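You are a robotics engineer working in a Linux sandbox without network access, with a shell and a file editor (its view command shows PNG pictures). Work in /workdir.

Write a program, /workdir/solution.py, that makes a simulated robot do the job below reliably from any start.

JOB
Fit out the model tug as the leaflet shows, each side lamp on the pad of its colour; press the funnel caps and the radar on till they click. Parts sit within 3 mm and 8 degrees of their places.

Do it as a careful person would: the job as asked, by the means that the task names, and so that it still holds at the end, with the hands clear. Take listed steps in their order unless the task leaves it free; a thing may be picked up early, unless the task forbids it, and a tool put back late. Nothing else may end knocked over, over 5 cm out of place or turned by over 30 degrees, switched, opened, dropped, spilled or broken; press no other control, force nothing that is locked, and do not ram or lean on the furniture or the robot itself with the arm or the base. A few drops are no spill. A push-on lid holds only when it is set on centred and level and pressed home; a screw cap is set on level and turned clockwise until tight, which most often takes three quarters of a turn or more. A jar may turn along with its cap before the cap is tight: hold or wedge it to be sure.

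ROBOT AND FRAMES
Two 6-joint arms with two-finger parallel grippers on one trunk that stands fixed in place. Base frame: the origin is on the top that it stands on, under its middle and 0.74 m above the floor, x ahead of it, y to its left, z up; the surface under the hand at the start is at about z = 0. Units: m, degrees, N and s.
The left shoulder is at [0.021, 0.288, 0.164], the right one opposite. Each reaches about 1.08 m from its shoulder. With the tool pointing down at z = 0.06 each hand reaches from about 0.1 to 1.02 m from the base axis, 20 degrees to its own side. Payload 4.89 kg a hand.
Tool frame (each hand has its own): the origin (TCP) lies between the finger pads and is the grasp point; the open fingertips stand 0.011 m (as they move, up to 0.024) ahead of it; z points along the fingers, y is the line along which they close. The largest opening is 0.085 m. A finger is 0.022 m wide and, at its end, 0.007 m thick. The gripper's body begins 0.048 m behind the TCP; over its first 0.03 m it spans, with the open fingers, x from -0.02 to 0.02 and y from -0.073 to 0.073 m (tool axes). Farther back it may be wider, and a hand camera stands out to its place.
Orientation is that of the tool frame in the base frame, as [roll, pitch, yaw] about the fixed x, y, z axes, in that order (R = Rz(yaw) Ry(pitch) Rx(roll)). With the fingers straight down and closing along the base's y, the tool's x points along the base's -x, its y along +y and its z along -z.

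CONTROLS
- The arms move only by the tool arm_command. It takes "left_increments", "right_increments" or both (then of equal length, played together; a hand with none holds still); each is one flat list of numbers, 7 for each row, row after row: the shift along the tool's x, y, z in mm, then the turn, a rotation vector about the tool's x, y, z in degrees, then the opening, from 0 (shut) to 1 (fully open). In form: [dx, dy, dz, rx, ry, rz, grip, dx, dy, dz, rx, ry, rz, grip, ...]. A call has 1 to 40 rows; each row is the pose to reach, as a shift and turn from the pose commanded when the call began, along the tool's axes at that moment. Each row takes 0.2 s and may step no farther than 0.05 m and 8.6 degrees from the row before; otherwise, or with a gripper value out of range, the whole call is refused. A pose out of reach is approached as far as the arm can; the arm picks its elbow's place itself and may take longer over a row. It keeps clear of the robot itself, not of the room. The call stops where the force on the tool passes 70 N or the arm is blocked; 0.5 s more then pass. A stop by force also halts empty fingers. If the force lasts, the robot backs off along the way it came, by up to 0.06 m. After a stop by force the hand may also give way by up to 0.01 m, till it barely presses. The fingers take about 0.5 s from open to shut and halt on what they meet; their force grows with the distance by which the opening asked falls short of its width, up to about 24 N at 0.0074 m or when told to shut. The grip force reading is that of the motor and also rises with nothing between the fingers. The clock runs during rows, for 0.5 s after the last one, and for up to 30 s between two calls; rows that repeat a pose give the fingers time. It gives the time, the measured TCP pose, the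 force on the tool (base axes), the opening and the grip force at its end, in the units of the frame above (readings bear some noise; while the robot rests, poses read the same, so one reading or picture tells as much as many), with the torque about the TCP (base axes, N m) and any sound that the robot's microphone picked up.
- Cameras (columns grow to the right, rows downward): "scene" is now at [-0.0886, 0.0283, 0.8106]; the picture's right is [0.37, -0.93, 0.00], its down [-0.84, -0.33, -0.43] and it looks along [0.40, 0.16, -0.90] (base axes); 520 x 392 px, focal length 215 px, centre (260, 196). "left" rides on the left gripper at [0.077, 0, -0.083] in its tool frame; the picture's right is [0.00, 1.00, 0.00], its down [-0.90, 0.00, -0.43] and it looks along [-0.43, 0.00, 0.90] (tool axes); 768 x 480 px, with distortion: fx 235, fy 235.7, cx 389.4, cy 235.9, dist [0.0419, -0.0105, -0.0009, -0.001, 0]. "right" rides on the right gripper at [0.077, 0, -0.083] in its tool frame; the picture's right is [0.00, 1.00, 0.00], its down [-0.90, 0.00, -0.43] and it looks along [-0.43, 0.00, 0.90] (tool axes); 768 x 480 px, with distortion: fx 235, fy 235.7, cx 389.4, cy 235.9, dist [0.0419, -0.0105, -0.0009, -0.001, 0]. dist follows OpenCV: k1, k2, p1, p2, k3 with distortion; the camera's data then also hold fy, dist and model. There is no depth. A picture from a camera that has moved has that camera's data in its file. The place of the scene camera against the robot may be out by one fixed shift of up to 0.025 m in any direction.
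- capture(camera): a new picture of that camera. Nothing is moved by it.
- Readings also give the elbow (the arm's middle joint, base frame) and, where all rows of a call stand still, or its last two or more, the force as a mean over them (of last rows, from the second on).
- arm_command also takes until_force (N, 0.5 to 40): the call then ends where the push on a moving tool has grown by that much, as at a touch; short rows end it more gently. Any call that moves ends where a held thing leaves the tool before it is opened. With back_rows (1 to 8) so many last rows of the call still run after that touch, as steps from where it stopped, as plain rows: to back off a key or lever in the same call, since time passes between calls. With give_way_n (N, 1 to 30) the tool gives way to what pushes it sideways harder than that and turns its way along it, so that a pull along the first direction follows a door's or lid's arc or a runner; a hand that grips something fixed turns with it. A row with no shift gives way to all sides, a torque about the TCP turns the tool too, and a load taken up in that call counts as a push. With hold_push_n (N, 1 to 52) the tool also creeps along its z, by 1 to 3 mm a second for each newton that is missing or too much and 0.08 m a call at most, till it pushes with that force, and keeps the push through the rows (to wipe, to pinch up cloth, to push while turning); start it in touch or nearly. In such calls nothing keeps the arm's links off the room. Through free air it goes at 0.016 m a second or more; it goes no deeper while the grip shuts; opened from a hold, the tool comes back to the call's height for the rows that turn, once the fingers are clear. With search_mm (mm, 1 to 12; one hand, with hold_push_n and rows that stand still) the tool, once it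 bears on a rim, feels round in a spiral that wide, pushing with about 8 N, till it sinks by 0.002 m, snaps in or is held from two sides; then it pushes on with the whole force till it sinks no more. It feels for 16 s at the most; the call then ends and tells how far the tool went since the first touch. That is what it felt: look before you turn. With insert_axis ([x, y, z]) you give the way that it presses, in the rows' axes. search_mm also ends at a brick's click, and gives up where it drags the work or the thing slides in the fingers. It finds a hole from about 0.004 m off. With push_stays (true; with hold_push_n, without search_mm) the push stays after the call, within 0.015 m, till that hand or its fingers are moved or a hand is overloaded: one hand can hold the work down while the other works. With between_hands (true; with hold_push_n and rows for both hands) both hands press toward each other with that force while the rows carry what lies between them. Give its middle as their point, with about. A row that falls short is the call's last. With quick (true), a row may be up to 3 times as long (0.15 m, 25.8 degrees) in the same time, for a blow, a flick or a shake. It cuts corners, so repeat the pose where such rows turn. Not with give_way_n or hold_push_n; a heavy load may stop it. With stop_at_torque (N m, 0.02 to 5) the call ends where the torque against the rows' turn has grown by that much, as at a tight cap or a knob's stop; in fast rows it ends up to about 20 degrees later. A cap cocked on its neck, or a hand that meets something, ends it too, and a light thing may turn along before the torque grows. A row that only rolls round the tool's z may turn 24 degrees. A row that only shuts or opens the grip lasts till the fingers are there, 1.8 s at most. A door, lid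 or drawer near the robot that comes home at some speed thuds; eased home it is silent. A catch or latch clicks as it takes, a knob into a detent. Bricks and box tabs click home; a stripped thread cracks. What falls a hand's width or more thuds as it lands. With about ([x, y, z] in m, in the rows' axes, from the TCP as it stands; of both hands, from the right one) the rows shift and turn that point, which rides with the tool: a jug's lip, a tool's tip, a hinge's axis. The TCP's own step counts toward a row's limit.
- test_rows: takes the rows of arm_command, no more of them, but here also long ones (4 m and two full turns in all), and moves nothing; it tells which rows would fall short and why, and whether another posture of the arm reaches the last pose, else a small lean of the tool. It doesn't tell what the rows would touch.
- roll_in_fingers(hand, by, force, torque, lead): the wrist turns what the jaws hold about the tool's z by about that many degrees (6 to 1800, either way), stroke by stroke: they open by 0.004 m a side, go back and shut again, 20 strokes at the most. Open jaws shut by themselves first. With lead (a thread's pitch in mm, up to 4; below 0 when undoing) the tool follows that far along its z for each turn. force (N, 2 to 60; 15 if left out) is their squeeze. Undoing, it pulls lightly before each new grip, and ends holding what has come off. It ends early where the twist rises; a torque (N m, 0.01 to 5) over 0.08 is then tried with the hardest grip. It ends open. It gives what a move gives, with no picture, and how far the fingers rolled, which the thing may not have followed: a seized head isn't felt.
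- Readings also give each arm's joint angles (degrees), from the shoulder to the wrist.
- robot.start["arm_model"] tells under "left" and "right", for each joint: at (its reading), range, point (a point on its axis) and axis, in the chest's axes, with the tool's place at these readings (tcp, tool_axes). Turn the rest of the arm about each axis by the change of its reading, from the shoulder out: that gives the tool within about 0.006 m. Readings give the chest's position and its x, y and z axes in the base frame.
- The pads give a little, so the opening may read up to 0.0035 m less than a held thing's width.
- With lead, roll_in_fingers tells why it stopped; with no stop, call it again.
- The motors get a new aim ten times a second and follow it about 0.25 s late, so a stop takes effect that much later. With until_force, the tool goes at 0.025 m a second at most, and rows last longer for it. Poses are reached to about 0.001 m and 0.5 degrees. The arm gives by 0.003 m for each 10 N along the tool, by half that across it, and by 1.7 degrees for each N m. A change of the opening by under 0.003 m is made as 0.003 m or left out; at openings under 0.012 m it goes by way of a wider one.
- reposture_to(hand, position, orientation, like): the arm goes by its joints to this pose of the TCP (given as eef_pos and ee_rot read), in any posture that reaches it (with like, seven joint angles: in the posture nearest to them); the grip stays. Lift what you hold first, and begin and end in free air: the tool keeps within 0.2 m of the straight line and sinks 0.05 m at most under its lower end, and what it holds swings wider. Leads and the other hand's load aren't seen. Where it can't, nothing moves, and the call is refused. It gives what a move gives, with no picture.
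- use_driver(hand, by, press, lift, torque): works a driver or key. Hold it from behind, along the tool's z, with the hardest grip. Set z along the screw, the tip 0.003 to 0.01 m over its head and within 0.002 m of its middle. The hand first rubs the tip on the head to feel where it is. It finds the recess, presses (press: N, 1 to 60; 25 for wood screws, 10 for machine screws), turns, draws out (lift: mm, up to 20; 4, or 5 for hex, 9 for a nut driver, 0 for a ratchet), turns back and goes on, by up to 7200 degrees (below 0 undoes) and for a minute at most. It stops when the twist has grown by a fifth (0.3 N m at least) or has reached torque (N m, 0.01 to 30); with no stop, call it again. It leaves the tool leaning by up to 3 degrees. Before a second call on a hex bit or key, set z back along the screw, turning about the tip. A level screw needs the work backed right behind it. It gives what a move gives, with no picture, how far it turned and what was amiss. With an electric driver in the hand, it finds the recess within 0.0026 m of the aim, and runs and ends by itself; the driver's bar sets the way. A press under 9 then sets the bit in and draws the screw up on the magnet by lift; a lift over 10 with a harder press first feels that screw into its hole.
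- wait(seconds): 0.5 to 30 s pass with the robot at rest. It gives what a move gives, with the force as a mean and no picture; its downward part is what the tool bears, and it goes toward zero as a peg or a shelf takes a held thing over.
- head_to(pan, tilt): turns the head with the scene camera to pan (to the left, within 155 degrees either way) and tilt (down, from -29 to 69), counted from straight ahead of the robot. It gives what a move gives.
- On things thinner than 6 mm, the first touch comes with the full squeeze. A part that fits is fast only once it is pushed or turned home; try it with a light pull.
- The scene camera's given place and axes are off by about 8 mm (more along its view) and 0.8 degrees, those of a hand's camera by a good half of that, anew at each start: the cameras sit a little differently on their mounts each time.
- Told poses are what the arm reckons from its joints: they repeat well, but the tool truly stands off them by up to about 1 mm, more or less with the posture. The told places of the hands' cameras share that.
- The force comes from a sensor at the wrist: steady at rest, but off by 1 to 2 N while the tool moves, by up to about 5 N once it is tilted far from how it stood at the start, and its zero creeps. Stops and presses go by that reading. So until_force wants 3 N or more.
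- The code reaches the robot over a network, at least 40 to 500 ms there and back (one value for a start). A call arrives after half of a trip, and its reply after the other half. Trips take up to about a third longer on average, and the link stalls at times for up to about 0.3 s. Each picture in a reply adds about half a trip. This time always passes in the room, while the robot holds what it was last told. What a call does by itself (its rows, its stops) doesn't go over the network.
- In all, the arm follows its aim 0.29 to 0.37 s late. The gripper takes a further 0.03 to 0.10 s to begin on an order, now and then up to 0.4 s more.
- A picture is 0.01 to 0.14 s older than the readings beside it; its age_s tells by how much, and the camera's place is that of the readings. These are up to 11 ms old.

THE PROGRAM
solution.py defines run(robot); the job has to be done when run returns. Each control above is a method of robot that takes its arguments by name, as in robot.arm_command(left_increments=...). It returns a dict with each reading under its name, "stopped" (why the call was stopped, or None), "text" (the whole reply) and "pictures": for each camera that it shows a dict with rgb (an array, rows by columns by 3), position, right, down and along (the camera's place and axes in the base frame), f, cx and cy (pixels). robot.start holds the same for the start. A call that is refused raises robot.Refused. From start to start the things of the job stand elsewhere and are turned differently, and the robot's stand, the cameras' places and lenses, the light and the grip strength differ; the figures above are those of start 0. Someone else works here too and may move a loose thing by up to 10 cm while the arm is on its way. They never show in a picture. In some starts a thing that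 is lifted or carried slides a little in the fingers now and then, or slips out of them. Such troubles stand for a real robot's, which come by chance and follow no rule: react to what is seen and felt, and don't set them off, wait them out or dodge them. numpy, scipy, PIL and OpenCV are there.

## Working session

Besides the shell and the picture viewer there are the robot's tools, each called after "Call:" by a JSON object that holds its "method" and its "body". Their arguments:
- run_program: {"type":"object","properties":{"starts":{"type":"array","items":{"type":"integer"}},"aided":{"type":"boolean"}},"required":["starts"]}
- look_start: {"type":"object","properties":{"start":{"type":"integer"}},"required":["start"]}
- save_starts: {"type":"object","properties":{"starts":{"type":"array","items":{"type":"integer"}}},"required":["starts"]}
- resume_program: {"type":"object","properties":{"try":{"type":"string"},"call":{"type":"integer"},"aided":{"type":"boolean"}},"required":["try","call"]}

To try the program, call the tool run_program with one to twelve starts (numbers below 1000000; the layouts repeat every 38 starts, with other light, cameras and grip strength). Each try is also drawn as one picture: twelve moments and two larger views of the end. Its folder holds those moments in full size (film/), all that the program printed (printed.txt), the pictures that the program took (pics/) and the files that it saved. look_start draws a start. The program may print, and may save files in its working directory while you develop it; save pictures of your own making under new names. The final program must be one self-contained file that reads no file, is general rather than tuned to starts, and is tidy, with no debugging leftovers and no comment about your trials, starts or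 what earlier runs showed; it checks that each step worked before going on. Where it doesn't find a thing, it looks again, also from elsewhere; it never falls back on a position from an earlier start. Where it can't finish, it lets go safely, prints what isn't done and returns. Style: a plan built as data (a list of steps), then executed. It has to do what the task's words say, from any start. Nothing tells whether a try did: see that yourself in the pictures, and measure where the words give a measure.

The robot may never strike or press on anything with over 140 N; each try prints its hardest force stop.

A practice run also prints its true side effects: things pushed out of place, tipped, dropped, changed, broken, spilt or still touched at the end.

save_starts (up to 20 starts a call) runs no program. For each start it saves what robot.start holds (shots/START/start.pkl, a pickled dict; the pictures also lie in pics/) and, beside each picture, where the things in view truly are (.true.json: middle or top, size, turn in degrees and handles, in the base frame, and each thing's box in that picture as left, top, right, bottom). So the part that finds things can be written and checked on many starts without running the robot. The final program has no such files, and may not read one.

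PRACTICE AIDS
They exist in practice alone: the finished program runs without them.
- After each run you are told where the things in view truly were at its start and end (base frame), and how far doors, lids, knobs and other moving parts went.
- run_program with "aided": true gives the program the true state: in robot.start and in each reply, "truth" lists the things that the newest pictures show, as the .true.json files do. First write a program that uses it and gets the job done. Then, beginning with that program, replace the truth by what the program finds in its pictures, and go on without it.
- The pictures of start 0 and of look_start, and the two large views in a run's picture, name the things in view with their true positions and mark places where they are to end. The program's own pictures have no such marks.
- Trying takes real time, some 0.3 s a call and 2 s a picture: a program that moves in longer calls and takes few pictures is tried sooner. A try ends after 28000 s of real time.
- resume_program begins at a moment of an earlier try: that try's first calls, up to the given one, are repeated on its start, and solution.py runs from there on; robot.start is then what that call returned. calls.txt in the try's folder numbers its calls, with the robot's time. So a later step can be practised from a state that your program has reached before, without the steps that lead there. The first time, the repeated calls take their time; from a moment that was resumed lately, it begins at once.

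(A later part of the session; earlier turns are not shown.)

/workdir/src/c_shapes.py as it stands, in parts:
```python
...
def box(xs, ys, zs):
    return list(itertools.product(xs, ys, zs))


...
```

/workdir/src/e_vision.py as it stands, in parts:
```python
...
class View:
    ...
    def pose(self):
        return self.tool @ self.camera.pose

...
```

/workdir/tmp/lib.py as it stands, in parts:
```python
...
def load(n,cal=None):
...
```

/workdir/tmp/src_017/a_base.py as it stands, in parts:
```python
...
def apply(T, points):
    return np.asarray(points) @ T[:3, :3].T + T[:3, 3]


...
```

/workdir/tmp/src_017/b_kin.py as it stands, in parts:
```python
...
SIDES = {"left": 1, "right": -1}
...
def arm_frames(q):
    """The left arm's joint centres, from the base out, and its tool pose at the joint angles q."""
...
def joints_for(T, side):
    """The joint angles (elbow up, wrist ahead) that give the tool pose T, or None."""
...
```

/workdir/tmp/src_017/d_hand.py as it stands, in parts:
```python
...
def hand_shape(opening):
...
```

```bash
cd /workdir; export OMP_NUM_THREADS=1; cat > tmp/limits2.py <<'E'
exec(open('tmp/rec.py').read())
def segd(P,a,b):
    t=np.clip((P-a)@(b-a)/((b-a)@(b-a)),0,1); return np.linalg.norm(P-a-t[:,None]*(b-a),axis=1)
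def comps(T,side,w,qo):
    q=joints_for(T,side)
    H=hand_shape(round(w,3)); L=np.r_[H.cloud,box((.036,.108),(-.018,.018),(-.134,-.078))]; P=apply(T,L)
    out=[]
    for nm,J in (('own',arm_frames(q)[0]*(1,side,1)),('oth',arm_frames(qo)[0]*(1,-side,1))):
        d=segd(P,J[0]*(1,1,0),J[0]); k=d.argmin(); e=segd(P,J[0],J[1]); j=e.argmin()
        if min(d[k],e[j])<.2: out.append((round(d[k]*1000),round(P[k,2]*1000),tuple((L[k]*1000).round().astype(int).tolist()),'sh',round(e[j]*1000),round(P[j,2]*1000),tuple((L[j]*1000).round().astype(int).tolist())))
    return out
res=[]
for d in sorted(glob.glob('runs/01[78]_*')):
    calls=pickle.load(open(d+'/record.pkl','rb'))[0]
    for n,c in enumerate(calls):
        r=c[2]
        if c[0]=='arm_command' and isinstance(r,dict):
            h=[k for k in c[1] if 'incr' in k][0].split('_')[0]; o='left' if h=='right' else 'right'
            T=pose(r[h+'_eef_pos'],Rotation.from_euler('xyz',r[h+'_ee_rot'],degrees=True).as_matrix())
            if min(np.hypot(T[0,3]-.06,abs(T[1,3])-.42),1)>.2 or joints_for(T,SIDES[h]) is None: continue
            qo=np.delete(r[o+'_joint angles'],2); cc=comps(T,SIDES[h],r[h+'_grip_width'],qo)
            hit='out of reach' in r['text']
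            if cc and (hit or min(cc[0][0],cc[0][4])<112): res.append((hit,cc[0][0],d[5:],n,h[0],round(r[h+'_grip_width']*1000),cc))
for r in sorted(res): print(*r)
E
python3 tmp/limits2.py
```

```text
False 82 018_start13 222 r 24 [(82, 187, (108, -18, -78), 'sh', 82, 187, (108, -18, -78))]
False 85 018_start11 179 r 85 [(85, 198, (108, 18, -78), 'sh', 85, 198, (108, 18, -78))]
False 85 018_start11 199 r 85 [(85, 197, (108, 18, -78), 'sh', 85, 197, (108, 18, -78))]
False 85 018_start11 212 r 85 [(85, 197, (108, 18, -78), 'sh', 85, 197, (108, 18, -78))]
False 87 018_start0 248 l 85 [(87, 103, (7, -64, -14), 'sh', 95, 121, (14, -74, -39))]
False 87 018_start11 151 r 85 [(87, 198, (108, 18, -78), 'sh', 87, 198, (108, 18, -78))]
False 87 018_start11 163 r 85 [(87, 198, (108, -18, -78), 'sh', 87, 198, (108, -18, -78))]
False 88 018_start0 244 l 76 [(88, 117, (14, -67, -32), 'sh', 97, 121, (14, -69, -38))]
False 88 018_start0 247 l 85 [(88, 94, (7, -60, -3), 'sh', 96, 122, (14, -74, -41))]
False 89 018_start0 243 l 76 [(89, 141, (14, -67, -32), 'sh', 90, 145, (14, -69, -38))]
False 89 018_start11 309 r 85 [(89, 201, (-6, 50, 11), 'sh', 89, 201, (-6, 50, 11))]
False 89 018_start11 323 r 85 [(89, 201, (-6, 50, 11), 'sh', 89, 201, (-6, 50, 11))]
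False 90 018_start11 282 r 85 [(90, 202, (-6, 50, 11), 'sh', 90, 202, (-6, 50, 11))]
False 90 018_start11 332 r 43 [(90, 119, (11, -29, 17), 'sh', 97, 153, (14, -50, -24))]
False 90 018_start11 333 r 43 [(90, 156, (11, -29, 17), 'sh', 88, 155, (7, -35, 16))]
False 90 018_start11 397 r 85 [(90, 202, (-6, 50, 11), 'sh', 90, 202, (-6, 50, 11))]
False 90 018_start11 417 r 85 [(90, 201, (-6, 50, 11), 'sh', 90, 201, (-6, 50, 11))]
False 91 018_start11 170 r 85 [(91, 81, (-11, -48, 7), 'sh', 105, 123, (-20, -56, -35))]
False 91 018_start11 172 r 85 [(91, 82, (-11, -48, 7), 'sh', 108, 124, (-20, -56, -35))]
False 91 018_start11 175 r 85 [(91, 82, (-11, -48, 7), 'sh', 107, 124, (-20, -56, -35))]
False 91 018_start11 251 r 43 [(91, 103, (11, -29, 17), 'sh', 100, 142, (14, -54, -31))]
False 91 018_start11 252 r 43 [(91, 124, (11, -29, 17), 'sh', 97, 158, (14, -50, -24))]
False 91 018_start11 253 r 43 [(91, 124, (11, -29, 17), 'sh', 97, 158, (14, -50, -24))]
False 91 018_start11 298 r 44 [(91, 103, (11, -30, 17), 'sh', 100, 142, (14, -54, -31))]
False 91 018_start11 299 r 44 [(91, 123, (11, -30, 17), 'sh', 97, 157, (14, -51, -24))]
False 91 018_start11 300 r 44 [(91, 123, (11, -30, 17), 'sh', 97, 157, (14, -51, -24))]
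False 92 018_start11 233 r 85 [(92, 205, (7, 48, 11), 'sh', 92, 205, (7, 48, 11))]
False 92 018_start11 280 r 85 [(92, 228, (108, -18, -78), 'sh', 92, 228, (108, -18, -78))]
False 92 018_start11 289 r 85 [(92, 204, (7, 48, 11), 'sh', 92, 204, (7, 48, 11))]
False 92 018_start11 307 r 85 [(92, 228, (108, -18, -78), 'sh', 92, 228, (108, -18, -78))]
False 92 018_start11 404 r 85 [(92, 204, (7, 48, 11), 'sh', 92, 204, (7, 48, 11))]
False 92 018_start11 415 r 85 [(92, 227, (108, -18, -78), 'sh', 92, 227, (108, -18, -78))]
False 93 018_start11 165 r 85 [(93, 209, (6, 56, 6), 'sh', 93, 209, (6, 56, 6))]
False 93 018_start11 219 r 85 [(93, 204, (7, 48, 11), 'sh', 93, 204, (7, 48, 11))]
False 93 018_start11 234 r 85 [(93, 228, (108, -18, -78), 'sh', 93, 228, (108, -18, -78))]
False 93 018_start11 290 r 85 [(93, 229, (108, -18, -78), 'sh', 93, 229, (108, -18, -78))]
False 93 018_start11 301 r 44 [(93, 92, (7, -34, 17), 'sh', 107, 136, (14, -54, -31))]
False 93 018_start11 303 r 44 [(93, 93, (6, -35, 17), 'sh', 109, 133, (14, -51, -24))]
False 93 018_start11 306 r 44 [(93, 93, (6, -35, 17), 'sh', 109, 133, (14, -51, -24))]
False 93 018_start11 316 r 85 [(93, 204, (7, 48, 11), 'sh', 93, 204, (7, 48, 11))]
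False 93 018_start11 317 r 85 [(93, 228, (108, -18, -78), 'sh', 93, 228, (108, -18, -78))]
False 93 018_start11 321 r 85 [(93, 229, (108, -18, -78), 'sh', 93, 229, (108, -18, -78))]
False 93 018_start11 367 r 85 [(93, 205, (7, 48, 11), 'sh', 93, 205, (7, 48, 11))]
False 93 018_start11 368 r 85 [(93, 228, (108, -18, -78), 'sh', 93, 228, (108, -18, -78))]
False 93 018_start11 405 r 85 [(93, 228, (108, -18, -78), 'sh', 93, 228, (108, -18, -78))]
False 94 017_start42 236 r 85 [(94, 171, (108, 18, -78), 'sh', 86, 171, (108, 18, -78))]
False 94 018_start11 220 r 85 [(94, 229, (108, -18, -78), 'sh', 94, 229, (108, -18, -78))]
False 94 018_start11 364 r 48 [(94, 82, (-11, 30, 18), 'sh', 102, 140, (-14, 59, -43))]
False 94 018_start11 390 r 45 [(94, 194, (6, 36, 17), 'sh', 94, 194, (6, 36, 17))]
False 94 018_start11 395 r 85 [(94, 228, (108, -18, -78), 'sh', 93, 228, (108, -18, -78))]
False 94 018_start11 425 r 45 [(94, 83, (-10, 28, 21), 'sh', 103, 137, (-14, 55, -31))]
False 94 018_start13 225 r 85 [(94, 204, (108, -18, -78), 'sh', 94, 204, (108, -18, -78))]
False 95 018_start11 225 r 44 [(95, 87, (-10, 28, 21), 'sh', 103, 141, (-14, 54, -31))]
False 95 018_start11 275 r 44 [(95, 193, (6, 35, 17), 'sh', 95, 193, (6, 35, 17))]
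False 95 018_start11 361 r 48 [(95, 82, (-11, 30, 18), 'sh', 103, 140, (-14, 59, -43))]
False 95 018_start11 391 r 45 [(95, 90, (11, -30, 16), 'sh', 98, 207, (108, -18, -78))]
False 95 018_start11 411 r 45 [(95, 89, (11, -30, 16), 'sh', 97, 206, (108, -18, -78))]
False 95 018_start11 414 r 45 [(95, 88, (11, -30, 16), 'sh', 97, 205, (108, -18, -78))]
False 95 018_start11 422 r 45 [(95, 84, (-10, 28, 21), 'sh', 104, 139, (-14, 55, -31))]
False 96 018_start11 227 r 44 [(96, 88, (-10, 28, 21), 'sh', 109, 142, (-14, 54, -31))]
False 96 018_start11 230 r 44 [(96, 89, (-10, 28, 21), 'sh', 110, 136, (-14, 51, -24))]
False 96 018_start11 276 r 44 [(96, 90, (11, -30, 17), 'sh', 99, 207, (108, -18, -78))]
False 96 018_start11 279 r 44 [(96, 90, (11, -30, 17), 'sh', 98, 207, (108, -18, -78))]
False 96 018_start11 394 r 45 [(96, 91, (11, -30, 16), 'sh', 98, 207, (108, -18, -78))]
False 97 018_start11 354 l 85 [(97, 81, (7, -48, 11), 'sh', 102, 121, (14, -74, -39))]
False 97 018_start13 211 r 85 [(97, 205, (108, 18, -78), 'sh', 97, 205, (108, 18, -78))]
False 98 018_start11 267 l 85 [(98, 80, (7, -48, 11), 'sh', 103, 120, (14, -74, -39))]
False 98 018_start11 382 l 85 [(98, 81, (7, -48, 11), 'sh', 103, 120, (14, -74, -39))]
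False 98 018_start13 212 r 85 [(98, 203, (108, -18, -78), 'sh', 98, 203, (108, -18, -78))]
False 99 018_start13 200 r 85 [(99, 202, (108, -18, -78), 'sh', 99, 202, (108, -18, -78))]
False 99 018_start13 227 r 85 [(99, 178, (-7, 62, -9), 'sh', 99, 178, (-7, 62, -9))]
False 100 018_start11 178 r 85 [(100, 208, (6, 56, 6), 'sh', 100, 208, (6, 56, 6))]
False 100 018_start11 254 r 43 [(100, 122, (11, -29, 17), 'sh', 106, 122, (11, -29, 17))]
False 100 018_start12 241 r 85 [(100, 141, (-14, -74, -39), 'sh', 102, 143, (-14, -74, -41))]
False 101 018_start11 211 r 85 [(101, 208, (6, 56, 6), 'sh', 101, 208, (6, 56, 6))]
False 102 018_start11 295 r 44 [(102, 121, (11, -30, 17), 'sh', 107, 154, (20, -35, -19))]
False 102 018_start12 131 l 85 [(102, 126, (-14, 74, -39), 'sh', 107, 140, (-14, 72, -52))]
False 103 018_start11 410 r 45 [(103, 251, (108, -18, -78), 'sh', 103, 251, (108, -18, -78))]
False 104 018_start0 249 l 85 [(104, 79, (7, -58, -1), 'sh', 114, 112, (14, -74, -41))]
False 104 018_start0 263 r 24 [(104, 187, (108, -18, -78), 'sh', 104, 187, (108, -18, -78))]
False 104 018_start11 153 r 85 [(104, 205, (-11, 48, 7), 'sh', 103, 205, (-11, 48, 7))]
False 105 018_start0 262 r 24 [(105, 190, (108, -18, -78), 'sh', 105, 190, (108, -18, -78))]
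False 105 018_start0 264 r 6 [(105, 187, (108, -18, -78), 'sh', 105, 187, (108, -18, -78))]
False 105 018_start11 201 r 78 [(105, 165, (-11, 45, 10), 'sh', 105, 165, (-11, 45, 10))]
False 106 018_start11 208 r 35 [(106, 72, (-10, -25, 21), 'sh', 121, 121, (-20, -30, -28))]
False 106 018_start11 328 r 43 [(106, 194, (11, 29, 17), 'sh', 106, 194, (11, 29, 17))]
False 106 018_start20 225 r 85 [(106, 205, (-7, 58, -1), 'sh', 106, 205, (-7, 58, -1))]
False 107 017_start44 223 r 85 [(107, 144, (-14, 74, -39), 'sh', 109, 152, (-14, 73, -47))]
False 107 018_start0 229 r 76 [(107, 238, (108, -18, -78), 'sh', 107, 238, (108, -18, -78))]
False 107 018_start2 115 r 40 [(107, 139, (108, 18, -78), 'sh', 89, 139, (108, 18, -78))]
False 107 018_start2 116 r 40 [(107, 135, (108, 18, -78), 'sh', 90, 135, (108, 18, -78))]
False 107 018_start2 117 r 22 [(107, 135, (108, 18, -78), 'sh', 90, 135, (108, 18, -78))]
False 108 018_start11 379 l 43 [(108, 204, (108, -18, -78), 'sh', 108, 204, (108, -18, -78))]
False 109 018_start11 202 r 78 [(109, 84, (-11, -45, 10), 'sh', 121, 123, (-20, -40, -29))]
False 109 018_start11 204 r 78 [(109, 31, (-11, -45, 10), 'sh', 128, 144, (-37, -4, -100))]
False 109 018_start11 205 r 78 [(109, 27, (-11, -45, 10), 'sh', 129, 139, (-37, -4, -100))]
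False 109 018_start11 376 l 43 [(109, 205, (108, -18, -78), 'sh', 109, 205, (108, -18, -78))]
False 109 018_start13 232 r 24 [(109, 115, (-11, 18, 20), 'sh', 119, 154, (-20, 26, -19))]
False 109 018_start13 234 r 24 [(109, 53, (-11, 18, 20), 'sh', 138, 99, (-20, 25, -27))]
False 109 018_start13 235 r 24 [(109, 50, (-11, 18, 20), 'sh', 140, 101, (-20, 24, -33))]
False 110 018_start0 230 r 76 [(110, 111, (14, -67, -32), 'sh', 119, 210, (108, -18, -78))]
False 110 018_start0 233 r 76 [(110, 111, (14, -67, -32), 'sh', 120, 209, (108, -18, -78))]
False 110 018_start13 236 r 6 [(110, 50, (-11, 8, 20), 'sh', 140, 148, (-29, 7, -80))]
False 110 018_start2 113 r 40 [(110, 190, (108, 18, -78), 'sh', 89, 190, (108, 18, -78))]
False 110 018_start2 119 r 22 [(110, 190, (108, 18, -78), 'sh', 89, 190, (108, 18, -78))]
False 111 017_start42 215 r 85 [(111, 125, (-14, 74, -39), 'sh', 117, 139, (-14, 72, -52))]
False 111 018_start11 159 r 42 [(111, 69, (7, -35, 16), 'sh', 118, 206, (108, -18, -78))]
False 111 018_start11 162 r 42 [(111, 68, (7, -35, 16), 'sh', 116, 204, (108, -18, -78))]
False 111 018_start11 190 l 42 [(111, 68, (7, -35, 16), 'sh', 117, 204, (108, -18, -78))]
False 111 018_start11 375 l 43 [(111, 122, (7, -35, 16), 'sh', 106, 163, (14, -54, -31))]
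False 111 018_start13 238 r 6 [(111, 114, (-11, 9, 20), 'sh', 120, 153, (-20, 17, -19))]
False 111 018_start3 243 l 76 [(111, 151, (108, 18, -78), 'sh', 86, 151, (108, -18, -78))]
False 111 018_start3 244 l 76 [(111, 147, (108, 18, -78), 'sh', 87, 147, (108, -18, -78))]
False 111 018_start3 245 l 58 [(111, 147, (108, 18, -78), 'sh', 87, 147, (108, -18, -78))]
False 112 018_start11 186 l 42 [(112, 123, (7, -35, 16), 'sh', 111, 160, (14, -53, -28))]
False 112 018_start11 214 r 85 [(112, 199, (-11, 48, 7), 'sh', 109, 200, (-11, 50, 6))]
False 113 018_start11 181 r 85 [(113, 199, (-11, 48, 7), 'sh', 109, 200, (-11, 50, 6))]
False 113 018_start33 200 l 85 [(113, 152, (14, -74, -39), 'sh', 107, 154, (14, -74, -41))]
False 113 018_start33 201 l 85 [(113, 149, (14, -74, -39), 'sh', 106, 151, (14, -74, -41))]
False 117 018_start3 241 l 76 [(117, 204, (108, 18, -78), 'sh', 94, 204, (108, -18, -78))]
False 118 018_start3 247 l 58 [(118, 205, (108, 18, -78), 'sh', 94, 205, (108, -18, -78))]
False 119 017_start44 388 l 85 [(119, 117, (-14, -74, -39), 'sh', 110, 139, (-14, -71, -61))]
False 119 018_start12 134 l 36 [(119, 150, (14, -66, -68), 'sh', 87, 191, (108, -18, -78))]
False 119 018_start12 136 l 36 [(119, 100, (14, -66, -68), 'sh', 86, 142, (108, -18, -78))]
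False 119 018_start12 137 l 36 [(119, 96, (14, -66, -68), 'sh', 87, 138, (108, -18, -78))]
False 119 018_start12 138 l 18 [(119, 92, (14, -63, -64), 'sh', 87, 138, (108, -18, -78))]
False 120 017_start44 229 r 76 [(120, 167, (108, 18, -78), 'sh', 103, 167, (108, 18, -78))]
False 120 017_start44 231 r 76 [(120, 113, (108, 18, -78), 'sh', 104, 169, (108, 18, -134))]
False 120 017_start44 232 r 76 [(120, 110, (108, 18, -78), 'sh', 104, 166, (108, 18, -134))]
False 120 017_start44 235 r 58 [(120, 167, (108, 18, -78), 'sh', 103, 167, (108, 18, -78))]
False 120 018_start12 140 l 18 [(120, 146, (14, -63, -64), 'sh', 87, 192, (108, -18, -78))]
False 121 017_start44 233 r 58 [(121, 110, (108, 18, -78), 'sh', 104, 166, (108, 18, -134))]
False 121 017_start44 392 l 45 [(121, 165, (-14, -67, -76), 'sh', 107, 165, (-14, -67, -76))]
False 122 017_start44 398 l 27 [(122, 179, (-29, -23, -90), 'sh', 109, 161, (-14, -64, -73))]
False 124 018_start11 352 l 85 [(124, 187, (108, 18, -78), 'sh', 104, 187, (108, -18, -78))]
False 125 017_start44 382 r 85 [(125, 196, (108, -18, -78), 'sh', 99, 196, (108, 18, -78))]
False 125 018_start11 265 l 85 [(125, 187, (108, 18, -78), 'sh', 105, 187, (108, -18, -78))]
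False 125 018_start11 380 l 85 [(125, 188, (108, 18, -78), 'sh', 105, 188, (108, -18, -78))]
False 129 018_start25 186 l 85 [(129, 203, (108, 18, -78), 'sh', 99, 203, (108, -18, -78))]
False 131 018_start12 123 r 85 [(131, 191, (108, -18, -78), 'sh', 88, 191, (108, 18, -78))]
False 132 018_start11 191 l 85 [(132, 53, (7, 48, 11), 'sh', 103, 187, (108, -18, -78))]
False 133 018_start11 293 r 85 [(133, 187, (-11, 48, 7), 'sh', 107, 194, (-7, 58, -1))]
False 134 018_start11 292 r 85 [(134, 187, (-11, 48, 7), 'sh', 107, 194, (-7, 58, -1))]
False 135 018_start11 222 r 85 [(135, 188, (-11, 48, 7), 'sh', 108, 195, (-7, 58, -1))]
False 135 018_start11 223 r 85 [(135, 188, (-11, 48, 7), 'sh', 109, 195, (-7, 58, -1))]
False 135 018_start11 236 r 85 [(135, 186, (-11, 48, 7), 'sh', 108, 193, (-7, 58, -1))]
False 135 018_start11 237 r 85 [(135, 186, (-11, 48, 7), 'sh', 108, 193, (-7, 58, -1))]
False 135 018_start11 370 r 85 [(135, 187, (-11, 48, 7), 'sh', 108, 194, (-7, 58, -1))]
False 135 018_start11 371 r 85 [(135, 187, (-11, 48, 7), 'sh', 108, 194, (-7, 58, -1))]
False 135 018_start11 407 r 85 [(135, 187, (-11, 48, 7), 'sh', 109, 194, (-7, 58, -1))]
False 135 018_start11 408 r 85 [(135, 187, (-11, 48, 7), 'sh', 109, 194, (-7, 58, -1))]
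False 141 018_start8 124 r 85 [(141, 190, (-14, -74, -39), 'sh', 104, 177, (7, -70, -28))]
False 142 018_start2 187 l 85 [(142, 124, (-20, -53, -28), 'sh', 111, 175, (-27, 21, -79))]
False 153 018_start2 186 l 85 [(153, 194, (-11, -48, 7), 'sh', 108, 195, (-11, 48, 7))]
False 153 018_start3 120 r 85 [(153, 114, (-20, -53, -28), 'sh', 105, 145, (-14, -71, -61))]
False 154 018_start25 188 l 85 [(154, 165, (-11, 50, 6), 'sh', 102, 180, (-7, 62, -9))]
False 155 018_start25 392 r 85 [(155, 131, (-20, -53, -28), 'sh', 104, 142, (-14, -74, -41))]
False 156 018_start25 391 r 85 [(156, 131, (-20, -53, -28), 'sh', 104, 142, (-14, -74, -41))]
False 175 018_start25 189 l 85 [(175, 154, (-20, 43, -32), 'sh', 109, 159, (-14, 74, -39))]
True 82 018_start13 223 r 24 [(82, 188, (108, -18, -78), 'sh', 82, 188, (108, -18, -78))]
True 88 018_start0 246 l 85 [(88, 99, (7, -62, -9), 'sh', 95, 121, (14, -74, -39))]
True 91 018_start11 174 r 85 [(91, 82, (-11, -48, 7), 'sh', 108, 124, (-20, -56, -35))]
True 91 018_start11 250 r 43 [(91, 93, (11, -29, 17), 'sh', 102, 227, (108, -18, -78))]
True 91 018_start11 296 r 44 [(91, 92, (11, -30, 17), 'sh', 102, 227, (108, -18, -78))]
True 91 018_start11 297 r 44 [(91, 93, (11, -30, 17), 'sh', 103, 227, (108, -18, -78))]
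True 91 018_start11 329 r 43 [(91, 93, (11, -29, 17), 'sh', 102, 227, (108, -18, -78))]
True 91 018_start11 330 r 43 [(91, 93, (11, -29, 17), 'sh', 102, 227, (108, -18, -78))]
True 91 018_start11 331 r 43 [(91, 93, (11, -29, 17), 'sh', 102, 227, (108, -18, -78))]
True 93 018_start11 305 r 44 [(93, 91, (6, -35, 17), 'sh', 109, 136, (14, -54, -31))]
True 94 018_start11 393 r 45 [(94, 85, (11, -30, 16), 'sh', 95, 201, (108, -18, -78))]
True 94 018_start11 413 r 45 [(94, 86, (11, -30, 16), 'sh', 95, 203, (108, -18, -78))]
True 95 018_start11 263 l 43 [(95, 185, (108, -18, -78), 'sh', 93, 185, (108, -18, -78))]
True 95 018_start11 278 r 44 [(95, 202, (108, -18, -78), 'sh', 95, 202, (108, -18, -78))]
True 95 018_start11 363 r 48 [(95, 82, (-11, 30, 18), 'sh', 103, 140, (-14, 59, -43))]
True 95 018_start11 424 r 45 [(95, 81, (-10, 28, 21), 'sh', 104, 136, (-14, 55, -31))]
True 96 018_start0 232 r 76 [(96, 82, (14, -69, -38), 'sh', 110, 177, (108, -18, -78))]
True 96 018_start11 229 r 44 [(96, 80, (-10, 28, 21), 'sh', 110, 135, (-14, 54, -31))]
True 97 018_start11 350 l 44 [(97, 184, (108, -18, -78), 'sh', 95, 184, (108, -18, -78))]
True 103 018_start11 161 r 42 [(103, 58, (7, -35, 16), 'sh', 109, 195, (108, -18, -78))]
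True 103 018_start11 189 l 42 [(103, 54, (7, -35, 16), 'sh', 107, 190, (108, -18, -78))]
True 104 018_start11 378 l 43 [(104, 198, (108, -18, -78), 'sh', 104, 198, (108, -18, -78))]
True 105 018_start13 209 r 24 [(105, 58, (-7, 27, 15), 'sh', 124, 118, (-14, 57, -52))]
```

```bash
cd /workdir && wc -l src/* && cat build.py && cat src/a_base.py src/b_kin.py
```

```text
   103 src/a_base.py
    60 src/b_kin.py
    50 src/c_paints.py
   135 src/c_shapes.py
    33 src/d_hand.py
    74 src/d_parts.py
   215 src/e_vision.py
    92 src/f_search.py
   303 src/g_world.py
   137 src/h_space.py
   237 src/i_moves.py
    26 src/j_plan.py
    80 src/k_hand.py
   398 src/l_job.py
    54 src/z_dev.py
  1997 total
import glob,sys,os
files=sorted(glob.glob('/workdir/src/*.py'))
final=len(sys.argv)>1 and sys.argv[1]=='final'
text=''.join(open(f).read() for f in files if not (final and 'z_dev' in f))
if final: text=''.join(l for l in text.splitlines(True) if not l.rstrip().endswith('#dev'))
open('/workdir/solution.py','w').write(text); compile(text,'solution.py','exec'); print(len(text.splitlines()),'lines')
import heapq
import itertools
from dataclasses import dataclass, field, replace
from functools import cached_property, lru_cache

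import cv2
import numpy as np
from scipy import ndimage
from scipy.spatial import ConvexHull, cKDTree
from scipy.spatial.transform import Rotation

MM = 0.001
UP = np.array([0.0, 0.0, 1.0])


# ---------------------------------------------------------------- poses (4 x 4 matrices)

def pose(position=(0, 0, 0), rotation=np.eye(3)):
    T = np.eye(4)
    T[:3, :3], T[:3, 3] = rotation, position
    return T


def rot(axis, degrees):
    """The turn about the x, y or z axis."""
    c, s = np.cos(np.radians(degrees)), np.sin(np.radians(degrees))
    return np.array({"x": [[1, 0, 0], [0, c, -s], [0, s, c]],
                     "y": [[c, 0, s], [0, 1, 0], [-s, 0, c]],
                     "z": [[c, -s, 0], [s, c, 0], [0, 0, 1]]}[axis], float)


def turn(axis, degrees):
    return pose(rotation=rot(axis, degrees))


def inverse(T):
    return pose(-T[:3, :3].T @ T[:3, 3], T[:3, :3].T)


def rigid(T):
    """The pose with its axes made exactly square."""
    u, _, v = np.linalg.svd(T[:3, :3])
    return pose(T[:3, 3], u @ v)


def apply(T, points):
    return np.asarray(points) @ T[:3, :3].T + T[:3, 3]


def shifted(T, shift):
    return pose(T[:3, 3] + shift, T[:3, :3])


def rotvec(R):
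    return Rotation.from_matrix(R).as_rotvec()


def from_rotvec(v):
    return cv2.Rodrigues(np.asarray(v, float))[0]


def unit(v):
    return v / np.maximum(np.linalg.norm(v, axis=-1, keepdims=True), 1e-12)


def angle_between(a, b):
    return np.degrees(np.arccos(np.clip(unit(a) @ unit(b), -1, 1)))


def distance(A, B):
    return np.linalg.norm(A[:3, 3] - B[:3, 3])


def twist(A, B):
    """The angle between two poses."""
    return np.degrees(np.arccos(np.clip((np.sum(A[:3, :3] * B[:3, :3]) - 1) / 2, -1, 1)))


def tilt(T):
    return angle_between(T[:3, 2], UP)


def heading(v):
    return np.degrees(np.arctan2(v[1], v[0]))


def wrap(degrees):
    return (degrees + 180) % 360 - 180


def between(A, B, t):
    """The pose at the fraction t of the straight way from A to B."""
    return pose((1 - t) * A[:3, 3] + t * B[:3, 3], A[:3, :3] @ from_rotvec(t * rotvec(A[:3, :3].T @ B[:3, :3])))


def turn_onto(a, b):
    """The smallest turn that brings the direction a to b."""
    return from_rotvec(unit(np.cross(a, b) + 1e-12) * np.radians(angle_between(a, b)))


def tool_down(position, yaw=0.0, lean=0.0, roll=0.0):
    """A tool pose with the fingers down and the camera behind them, seen along yaw; lean swings them to the camera's side."""
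    return pose(position, rot("z", yaw) @ rot("y", lean) @ rot("x", roll) @ np.diag([-1.0, 1.0, -1.0]))


# ---------------------------------------------------------------- the arms' kinematics

SIDES = {"left": 1, "right": -1}
BASE_XY, SHOULDER_Z = np.array([0.06, 0.42]), 0.164
UPPER_ARM, FOREARM, WRIST_OFFSET, WRIST_LINK, HAND_LENGTH = 0.425, 0.392, 0.134, 0.1, 0.242
JOINT_LOW = np.array([-60, -60, 12, -60, 15, -168])
JOINT_HIGH = np.array([110, 100, 160, 265, 165, 168])
PARK_JOINTS = np.array([40.0, -5.0, 35.0, 30.0, 90.0, 40.0])


def mirrored(T, side):
    """The right arm is the mirror image of the left one."""
    M = np.diag([1.0, side, 1.0, 1.0])
    return M @ T @ M


def arm_frames(q):
    """The left arm's joint centres, from the base out, and its tool pose at the joint angles q."""
    q1, q2, q3, q4, q5, q6 = np.radians(q)
    ahead, across = np.array([np.cos(q1), -np.sin(q1), 0]), np.array([np.sin(q1), np.cos(q1), 0])
    top = np.array([*BASE_XY, SHOULDER_Z])
    elbow = top + UPPER_ARM * (np.sin(q2) * ahead + np.cos(q2) * UP)
    wrist = elbow + FOREARM * (np.sin(q2 + q3) * ahead + np.cos(q2 + q3) * UP)
    pitch = q4 - q2 - q3
    link = np.cos(pitch) * ahead + np.sin(pitch) * UP
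    z = np.sin(q5) * np.cross(across, link) - np.cos(q5) * across
    x = -np.cos(q6) * link + np.sin(q6) * np.cross(z, link)
    flange = wrist - WRIST_OFFSET * across + WRIST_LINK * link
    tool = pose(flange + HAND_LENGTH * z, np.c_[x, np.cross(z, x), z])
    inward = -WRIST_OFFSET * across
    return np.array([top, top + inward, elbow + inward, elbow, wrist, wrist + inward, flange]), tool


def forward(q, side):
    return mirrored(arm_frames(q)[1], side)


def joints_for(T, side):
    """The joint angles (elbow up, wrist ahead) that give the tool pose T, or None."""
    T = mirrored(T, side)
    x, z = T[:3, 0], T[:3, 2]
    flange = T[:3, 3] - HAND_LENGTH * z - [*BASE_XY, SHOULDER_Z]
    radius = np.hypot(*flange[:2])
    if radius < WRIST_OFFSET + 0.03:
        return None
    q1 = -np.arctan2(flange[1], flange[0]) - np.arcsin(WRIST_OFFSET / radius)
    ahead, across = np.array([np.cos(q1), -np.sin(q1), 0]), np.array([np.sin(q1), np.cos(q1), 0])
    link = unit(np.cross(z, across))
    wrist = flange - WRIST_LINK * link
    out, high = wrist @ ahead, wrist[2]
    bend = (out ** 2 + high ** 2 - UPPER_ARM ** 2 - FOREARM ** 2) / (2 * UPPER_ARM * FOREARM)
    if abs(bend) > 1:
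        return None
    q3 = np.arccos(bend)
    q2 = np.arctan2(out, high) - np.arctan2(FOREARM * np.sin(q3), UPPER_ARM + FOREARM * np.cos(q3))
    q = np.degrees([q1, q2, q3, q2 + q3 + np.arctan2(link[2], link @ ahead), np.arccos(-z @ across),
                    np.arctan2(x @ np.cross(z, link), -x @ link)])
    return q if np.all(q >= JOINT_LOW) and np.all(q <= JOINT_HIGH) else None
```

```bash
cd /workdir && cat src/l_job.py
```

```text
# ---------------------------------------------------------------- doing the job

# Where the left hand's camera stands to survey the table, with the tool's yaw and lean; the right hand mirrors it.
SURVEY = [((0.17, 0.10, 0.27), 0, 10), ((0.28, 0.13, 0.25), 0, -5), ((0.41, 0.10, 0.26), 0, 15), ((0.41, 0.33, 0.26), 0, 10),
          ((0.30, 0.36, 0.26), 0, 25), ((0.33, 0.30, 0.26), -80, 10), ((0.30, 0.08, 0.25), -90, 10), ((0.34, 0.27, 0.25), 70, 10),
          ((0.24, 0.16, 0.25), 70, 5)]
ROUNDS, MOVES_PER_STEP, FAILURES_PER_STEP = 3, 12, 2


class Job:
    def __init__(self, robot):
        self.hands = {name: Hand(robot, name) for name in SIDES}
        self.world, self.hand, self.refused = World(), None, []
        self.done = {}  # for each step that is done, its part
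        self.way_out = None  # the pose to which the working hand withdraws while it is down among the things

    # Moving about: one hand works while the other is parked.

    def travel(self, goal, opening=WIDEST):
        hand = self.hand
        hand.opening = hand.opening if hand.held else opening
        path = Space(self.world, hand.side).route(hand.aim, goal, max(hand.opening, hand.width), hand.held)
        if path is None:
            raise Obstructed("there is no clear way")
        hand.play(path)

    def withdraw(self):
        if self.way_out is not None:
            goal, self.way_out = self.way_out, None
            self.hand.line(goal, 0.012)

    def use(self, name):
        """Parks the hand that is at work, unless it is the named one, which then takes over."""
        if self.hand and self.hand.name != name:
            self.travel(forward(PARK_JOINTS, self.hand.side))
        self.hand = self.hands.get(name)
        return self.hand

    # Looking.

    def look_from(self, name, T):
        """A list with the picture from this tool pose; an empty one if the hand can't get there."""
        try:
            self.use(name)
            self.travel(T)
        except Obstructed:
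            return []
        return [self.hand.look()]

    def prepare(self):
        """Parks both hands, surveys the table and calibrates the cameras on what they saw."""
        world, hands, overview = self.world, [self.hands["right"], self.hands["left"]], []
        for hand in hands:
            hand.line(shifted(hand.aim, UP * (0.45 - hand.aim[2, 3])))
        for change in ((0, 0, 0, 0, 0, 0), (-15, 0, 25, 25, 0, -15), (-15, 10, 25, 35, 0, -45)):
            for hand in hands:
                hand.play(sweep(hand.aim, forward(PARK_JOINTS + change, hand.side), hand.side))
                overview.append(hand.look())
                if any(change):
                    hand.play(sweep(hand.aim, forward(PARK_JOINTS, hand.side), hand.side))
            if world.find_room(overview):
                break
        else:
            raise Trouble("the mat, the leaflet or the hull is not to be seen")
        views = self.survey(0)
        pads = [aim_at_pads([view for view in views if view.camera is hand.camera], hand.width) for hand in hands]
        world.find_room(overview + views[::2])
        world.calibrate(views, pads)
        world.find_parts(views, aboard=False)
        world.calibrate(views, pads)
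        dev.surveyed(self)  #dev

    def survey(self, scatter):
        """Pictures of the whole table, from places scattered by so much round the usual ones."""
        views = []
        for hand in sorted(self.hands.values(), key=lambda hand: hand is not self.hand):
            space = Space(self.world, hand.side)
            for position, yaw, lean in SURVEY:
                T = tool_down(position + RANDOM.uniform(-scatter, scatter, 3), yaw + 1000 * RANDOM.uniform(-scatter, scatter), lean)
                T = mirrored(T @ pose(-hand.camera.pose[:3, 3] * (1, hand.side, 1)), hand.side)
                choices = (shifted(T, (0, -inward * hand.side, lift)) for inward in (0, 0.04, 0.08, 0.12) for lift in (0, 0.03, 0.06, 0.1))
                T = next((T for T in choices if space.hand_gap(T, WIDEST) >= FAR and space.arm_gap(T) > -0.005), None)
                views += [] if T is None else self.look_from(hand.name, T)
        return views

    def views_of(self, spot, count, subject=None, reaches=(0.17, 0.2, 0.24, 0.3)):
        """Close pictures of a spot from differing directions."""
        spaces, views, offers = {name: Space(self.world, side) for name, side in SIDES.items()}, [], []
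        others = [body for body in self.world.bodies if body is not subject]
        for hand, yaw, lean in itertools.product(self.hands.values(), ANY[::2], (-12, 5, 25, 45)):
            for reach in reaches:
                T = tool_down(spot, yaw, lean) @ pose(-apply(hand.camera.pose, (0, 0, reach)))
                view = View(None, hand.camera, T, [])
                if spaces[hand.name].arm_gap(T) > 0.005 and spaces[hand.name].hand_gap(T, WIDEST) >= FAR:
                    if not view.hidden(apply(inverse(view.pose), spot[None]), others)[0]:
                        offers.append((hand, view, 8 * reach + 0.5 * (lean > 30)))
                    break

        def cost(offer):
            hand, view, base = offer
            alike = sum(2 * np.exp(-angle_between(view.pose[:3, 2], other.pose[:3, 2]) / 25) for other in views)
            return base + alike + (twist(hand.tool, view.tool) / 300 if hand is self.hand else 0.8) + abs(joints_for(view.tool, hand.side)[5]) / 500

        for _ in range(2 * count):
            if offers and len(views) < count:
                offers.sort(key=cost)
                hand, view, _ = offers.pop(0)
                views += self.look_from(hand.name, view.tool)
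        return views

    def inspect(self, part):
        """Finds out anew, from close by, whether and how a loose part lies at its place or near it."""
        world = self.world
        views = self.views_of(part.centre, 3, part)
        world.loose.remove(part)
        found = world.recognise(part.name, part.centre, views)
        dev.log("inspect", part.name, *([found.mark, dev.change(part.pose, found.pose), tilt(found.pose)] if found else []))  #dev
        if found and found.mark > max(0.5, 0.6 * part.mark):
            found.views, found.sure = views, True
            world.loose.append(found)
        else:
            world.find_parts(views, [part.name], max(0.55, 0.6 * part.mark))

    def search_table(self, name):
        """Finds all loose parts anew, for the sake of one of this kind."""
        views = self.survey(0.03)
        self.world.loose = []
        self.find_hull(views, self.world.hull.centre)
        self.world.find_parts(views)
        dev.surveyed(self)  #dev
        if not any(part.name == name for part in self.world.loose):
            raise Failure(f"no {name} is to be seen")

    def find_hull(self, views, focus):
        """Brings the hull's pose up to date. Returns whether it was about where it was thought to be."""
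        world = self.world
        if views and world.track_hull(views, focus):
            return True
        self.withdraw()
        views = [self.hand.look()] if self.hand.held else self.views_of(world.hull.centre + 0.03 * UP, 3, world.hull, (0.34, 0.4))
        if not world.find_hull(views):
            raise Trouble("the hull is not to be found")
        return False

    # Handling.

    def pick(self, move):
        world, hand, part = self.world, self.use(move.hand), move.part
        self.travel(shifted(part.pose @ move.tool, move.way), move.opening)
        for _ in range(3):
            before, part.sure = part.pose, False
            if not world.confirm(part, hand.look()):
                raise Obstructed(f"the {part.name} does not show where it was")
            if distance(before @ move.tool, part.pose @ move.tool) < 0.0015 and twist(before, part.pose) < 3:
                break
            hand.line(shifted(part.pose @ move.tool, move.way))
        grasp, back = part.pose @ move.tool, unit(move.way)
        self.way_out = shifted(grasp, move.way)
        if hand.feel(shifted(grasp, 0.004 * back), 6, 0.005) or hand.feel(grasp, 6, 0.002):
            if distance(hand.tool, grasp) > 0.003:
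                raise Obstructed(f"the fingers met something on the way to the {part.name}")
        dev.log("at grasp", dev.change(grasp, hand.tool), hand.force)  #dev
        hand.set_opening(0)
        dev.log("width", hand.width * 1000, move.width * 1000, hand.force)  #dev
        if not -0.004 < hand.width - move.width < 0.003:
            raise (Trouble if hand.width < 0.002 else Obstructed)(f"the fingers did not close on the {part.name} as they should")
        world.loose.remove(part)
        error = inverse(hand.tool) @ grasp
        settled = pose(error[:3, 3] * (1, 0, 1), from_rotvec(rotvec(error[:3, :3]) * (0, 1, 0)))
        hand.held = replace(part, pose=settled @ inverse(move.tool), rides=True, views=[])
        world.settle_held(hand.held, hand.look())
        self.withdraw()

    def look_at_held(self):
        """A picture from the working hand, by which the part's pose in the fingers is brought up to date."""
        view = self.hand.look()
        if self.hand.width < 0.002:
            raise Trouble("the part slipped out of the fingers")
        self.world.track_held(self.hand.held, view)
        return view

    def let_go(self):
        """Opens the fingers just enough and lifts the hand away. Returns the part as it was left."""
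        hand = self.hand
        part, hand.held = replace(hand.held, pose=hand.tool @ hand.held.pose, rides=False), None
        hand.set_opening(hand.width + LET_GO)
        self.way_out = shifted(hand.aim, UP * standoff(part, part.pose))
        return part

    def put_down(self, goal):
        hand, held = self.hand, self.hand.held
        self.travel(shifted(goal @ inverse(held.pose), UP * standoff(held, goal)))
        self.look_at_held()
        rest, self.way_out = goal @ inverse(held.pose), hand.aim
        if not hand.feel(shifted(rest, UP * 0.006), 4, 0.005):
            hand.feel(shifted(rest, -UP * 0.004), 3)
        part = self.let_go()
        part.sure = tilt(goal) < 45
        self.world.loose.append(part)
        self.withdraw()

    def fit_on(self, place):
        """Sets the held part on its pegs and lets go of it; place is its pose there in the hull's frame. Returns the part."""
        world, hand, held = self.world, self.hand, self.hand.held

        def above(height):
            return world.hull.pose @ place @ pose(UP * height) @ inverse(held.pose)

        def offset():
            return (inverse(world.hull.pose @ place) @ hand.tool @ held.pose)[:3, 3]

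        def move_by(x, y, z):
            return shifted(hand.aim, (world.hull.pose @ place)[:3, :3] @ (x, y, z))

        def sight():
            if not self.find_hull([self.look_at_held()], apply(world.hull.pose, place[:3, 3])):
                raise Trouble("the hull has moved")

        self.travel(shifted(above(0), UP * standoff(held, place)))
        sight()
        self.way_out = shifted(above(0), UP * standoff(held, place))
        hand.line(above(PEG_HEIGHT + 0.008), 0.012)
        for attempt in range(3):
            sight()
            hand.line(above(PEG_HEIGHT + 0.003))
            dev.log("lined up", offset() * 1000)  #dev
            if np.linalg.norm(offset()[:2]) > 0.0004:
                hand.line(move_by(*-0.6 * offset()[:2], -MM))
            hand.clicked = False
            hand.feel(move_by(0, 0, -offset()[2] - 0.007), 8)
            dev.log("lowered", offset() * 1000)  #dev
            if attempt and offset()[2] > 0.005:
                hand.send([hand.aim] * 2, hold_push_n=10, search_mm=2 + attempt, insert_axis=(-above(0)[:3, :3].T @ world.hull.pose[:3, 2]).tolist())
                dev.log("searched", offset() * 1000, dev.text()[1:])  #dev
            if offset()[2] < 0.005:
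                break
            hand.line(move_by(0, 0, PEG_HEIGHT + 0.005 - offset()[2]))
        else:
            raise Failure(f"the {held.name} does not go onto its peg")
        if offset()[2] > 0.0015:
            hand.feel(move_by(0, 0, -offset()[2] - 0.006), 13)
            dev.log("pushed", offset() * 1000)  #dev
        part = self.let_go()
        part.clicked = hand.clicked
        return part

    def check(self, part, views):
        """Makes sure by eye, with a closer look if these views leave doubt, that a fitted part sits at its place; if not, it is loose again."""
        world = self.world
        if views and self.find_hull(views, part.centre) and world.sits(part, views):
            return
        views = self.views_of(part.centre, 3, part)
        self.find_hull(views, part.centre)
        if not views or world.sits(part, views):
            return
        world.fitted.remove(part)
        world.loose.append(part)
        self.done = {step: other for step, other in self.done.items() if other is not part}
        print(f"The {part.name} does not sit as it should.")
        self.inspect(part)

    def press_home(self, part):
        """Presses on a fitted part's top with the shut fingertips till it clicks."""
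        axis, top = part.pose[:3, 2], apply(part.pose, UP * part.shape.corners[:, 2].max())
        name, touching = Planner(self.world, self.hand.name, self.refused).press(part, top)
        hand = self.use(name)
        self.travel(shifted(touching, UP * 0.04), 0)
        self.way_out, hand.clicked = hand.aim, False
        for force in (32, 40, 40):
            hand.line(shifted(touching, 0.004 * axis), 0.012)
            hand.feel(shifted(touching, -0.02 * axis), force)
            dev.log("pressed", force, dev.change(touching, hand.tool), hand.clicked)  #dev
            if hand.clicked:
                break
        part.clicked = hand.clicked
        self.withdraw()

    def recover(self):
        """Brings the working hand clear of things and what it holds back to the mat; a part that has fallen is looked for."""
        world, hand, fallen = self.world, self.hand, None
        if hand.held:
            hand.set_opening(0)
            if hand.width < 0.002:
                fallen = self.let_go()
                fallen.pose, fallen.sure = pose((*fallen.centre[:2], world.ground(True)(fallen.centre))), False
        elif hand.opening == 0 and self.way_out is not None:
            hand.set_opening(hand.width + LET_GO)
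        self.withdraw()
        if hand.held:
            goal = Planner(world, hand.name, self.refused).unload(hand.name, hand.tool, hand.held)
            if goal is None:
                raise Trouble(f"there is no room to set the {hand.held.name} down")
            self.put_down(goal)
        if fallen:
            world.loose.append(fallen)
            self.inspect(fallen)

    # The steps.

    def advance(self, step):
        """Makes the next move toward getting a step's part onto its place."""
        world = self.world
        parts, place = [part for part in world.loose if part.name == step.part], world.place_of(step)
        if not parts:
            return self.search_table(step.part)
        for part in parts:
            if part.sure and world.at(part, world.hull.pose @ place):
                world.loose.remove(part)
                return self.accept(step, part, place)
        move = Planner(world, self.hand.name, self.refused).next_move(parts, world.hull.pose @ place)
        dev.log("move", step.part, move and dev.describe(move))  #dev
        if move is None:
            self.refused.clear()
            return self.inspect(min(parts, key=lambda part: part.sure))
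        if not move.part.sure:
            return self.inspect(move.part)
        place, aimed_at = inverse(world.hull.pose) @ move.goal, move.part.pose @ move.tool
        try:
            self.pick(move)
            aimed_at = move.goal @ move.tool
            if not move.final:
                return self.put_down(move.goal)
            part = self.fit_on(place)
        except (Obstructed, Failure):
            self.refused.append((move.hand, aimed_at))
            raise
        self.accept(step, part, place)
        self.withdraw()
        self.check(part, [self.hand.look()])

    def accept(self, step, part, place):
        part.pose, self.done[step] = self.world.hull.pose @ place, part
        self.world.fitted.append(part)

    def carry_out(self, step):
        """Returns whether the step's part is in place, and has been pressed if it has to click."""
        failures = 0
        for _ in range(MOVES_PER_STEP):
            try:
                self.recover()
                if step not in self.done:
                    if failures == FAILURES_PER_STEP:
                        break
                    self.advance(step)
                    continue
                if step.click and not self.done[step].clicked:
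                    self.press_home(self.done[step])
                return True
            except Trouble as trouble:
                print(f"{step.part}: {trouble}")
                dev.log("TROUBLE", trouble)  #dev
                failures += isinstance(trouble, Failure)
        return False

    def review(self):
        """Looks the tug over: each part that bears no other must sit at its place, and with it those below."""
        world = self.world
        self.recover()
        for part in world.fitted[::-1]:
            if not any(world.bears(part, other) for other in world.fitted):
                self.check(part, self.views_of(part.centre, 1, part))

    def undone(self):
        return [step for step in PLAN if step not in self.done or step.click and not self.done[step].clicked]

    def finish(self):
        """Leaves the hands empty and parked."""
        for _ in range(3 if self.hand else 0):
            try:
                self.recover()
                self.use(None)
                return
            except Trouble as trouble:
                print(f"Clearing the hands: {trouble}")


def run(robot):
    robot = dev.wrap(robot)  #dev
    job = Job(robot)
    try:
        job.prepare()
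        dev.checkpoint(job, 0)  #dev
        for _ in range(ROUNDS):
            for step in job.undone():
                if not job.carry_out(step):
                    break
                dev.checkpoint(job, PLAN.index(step) + 1)  #dev
            job.review()
            if not job.undone():
                break
    except Trouble as trouble:
        print(trouble)
    finally:
        job.finish()
        dev.finish(job)  #dev
    print("Not done: " + ", ".join(step.part for step in job.undone()) if job.undone() else "The tug is fitted out.")
```

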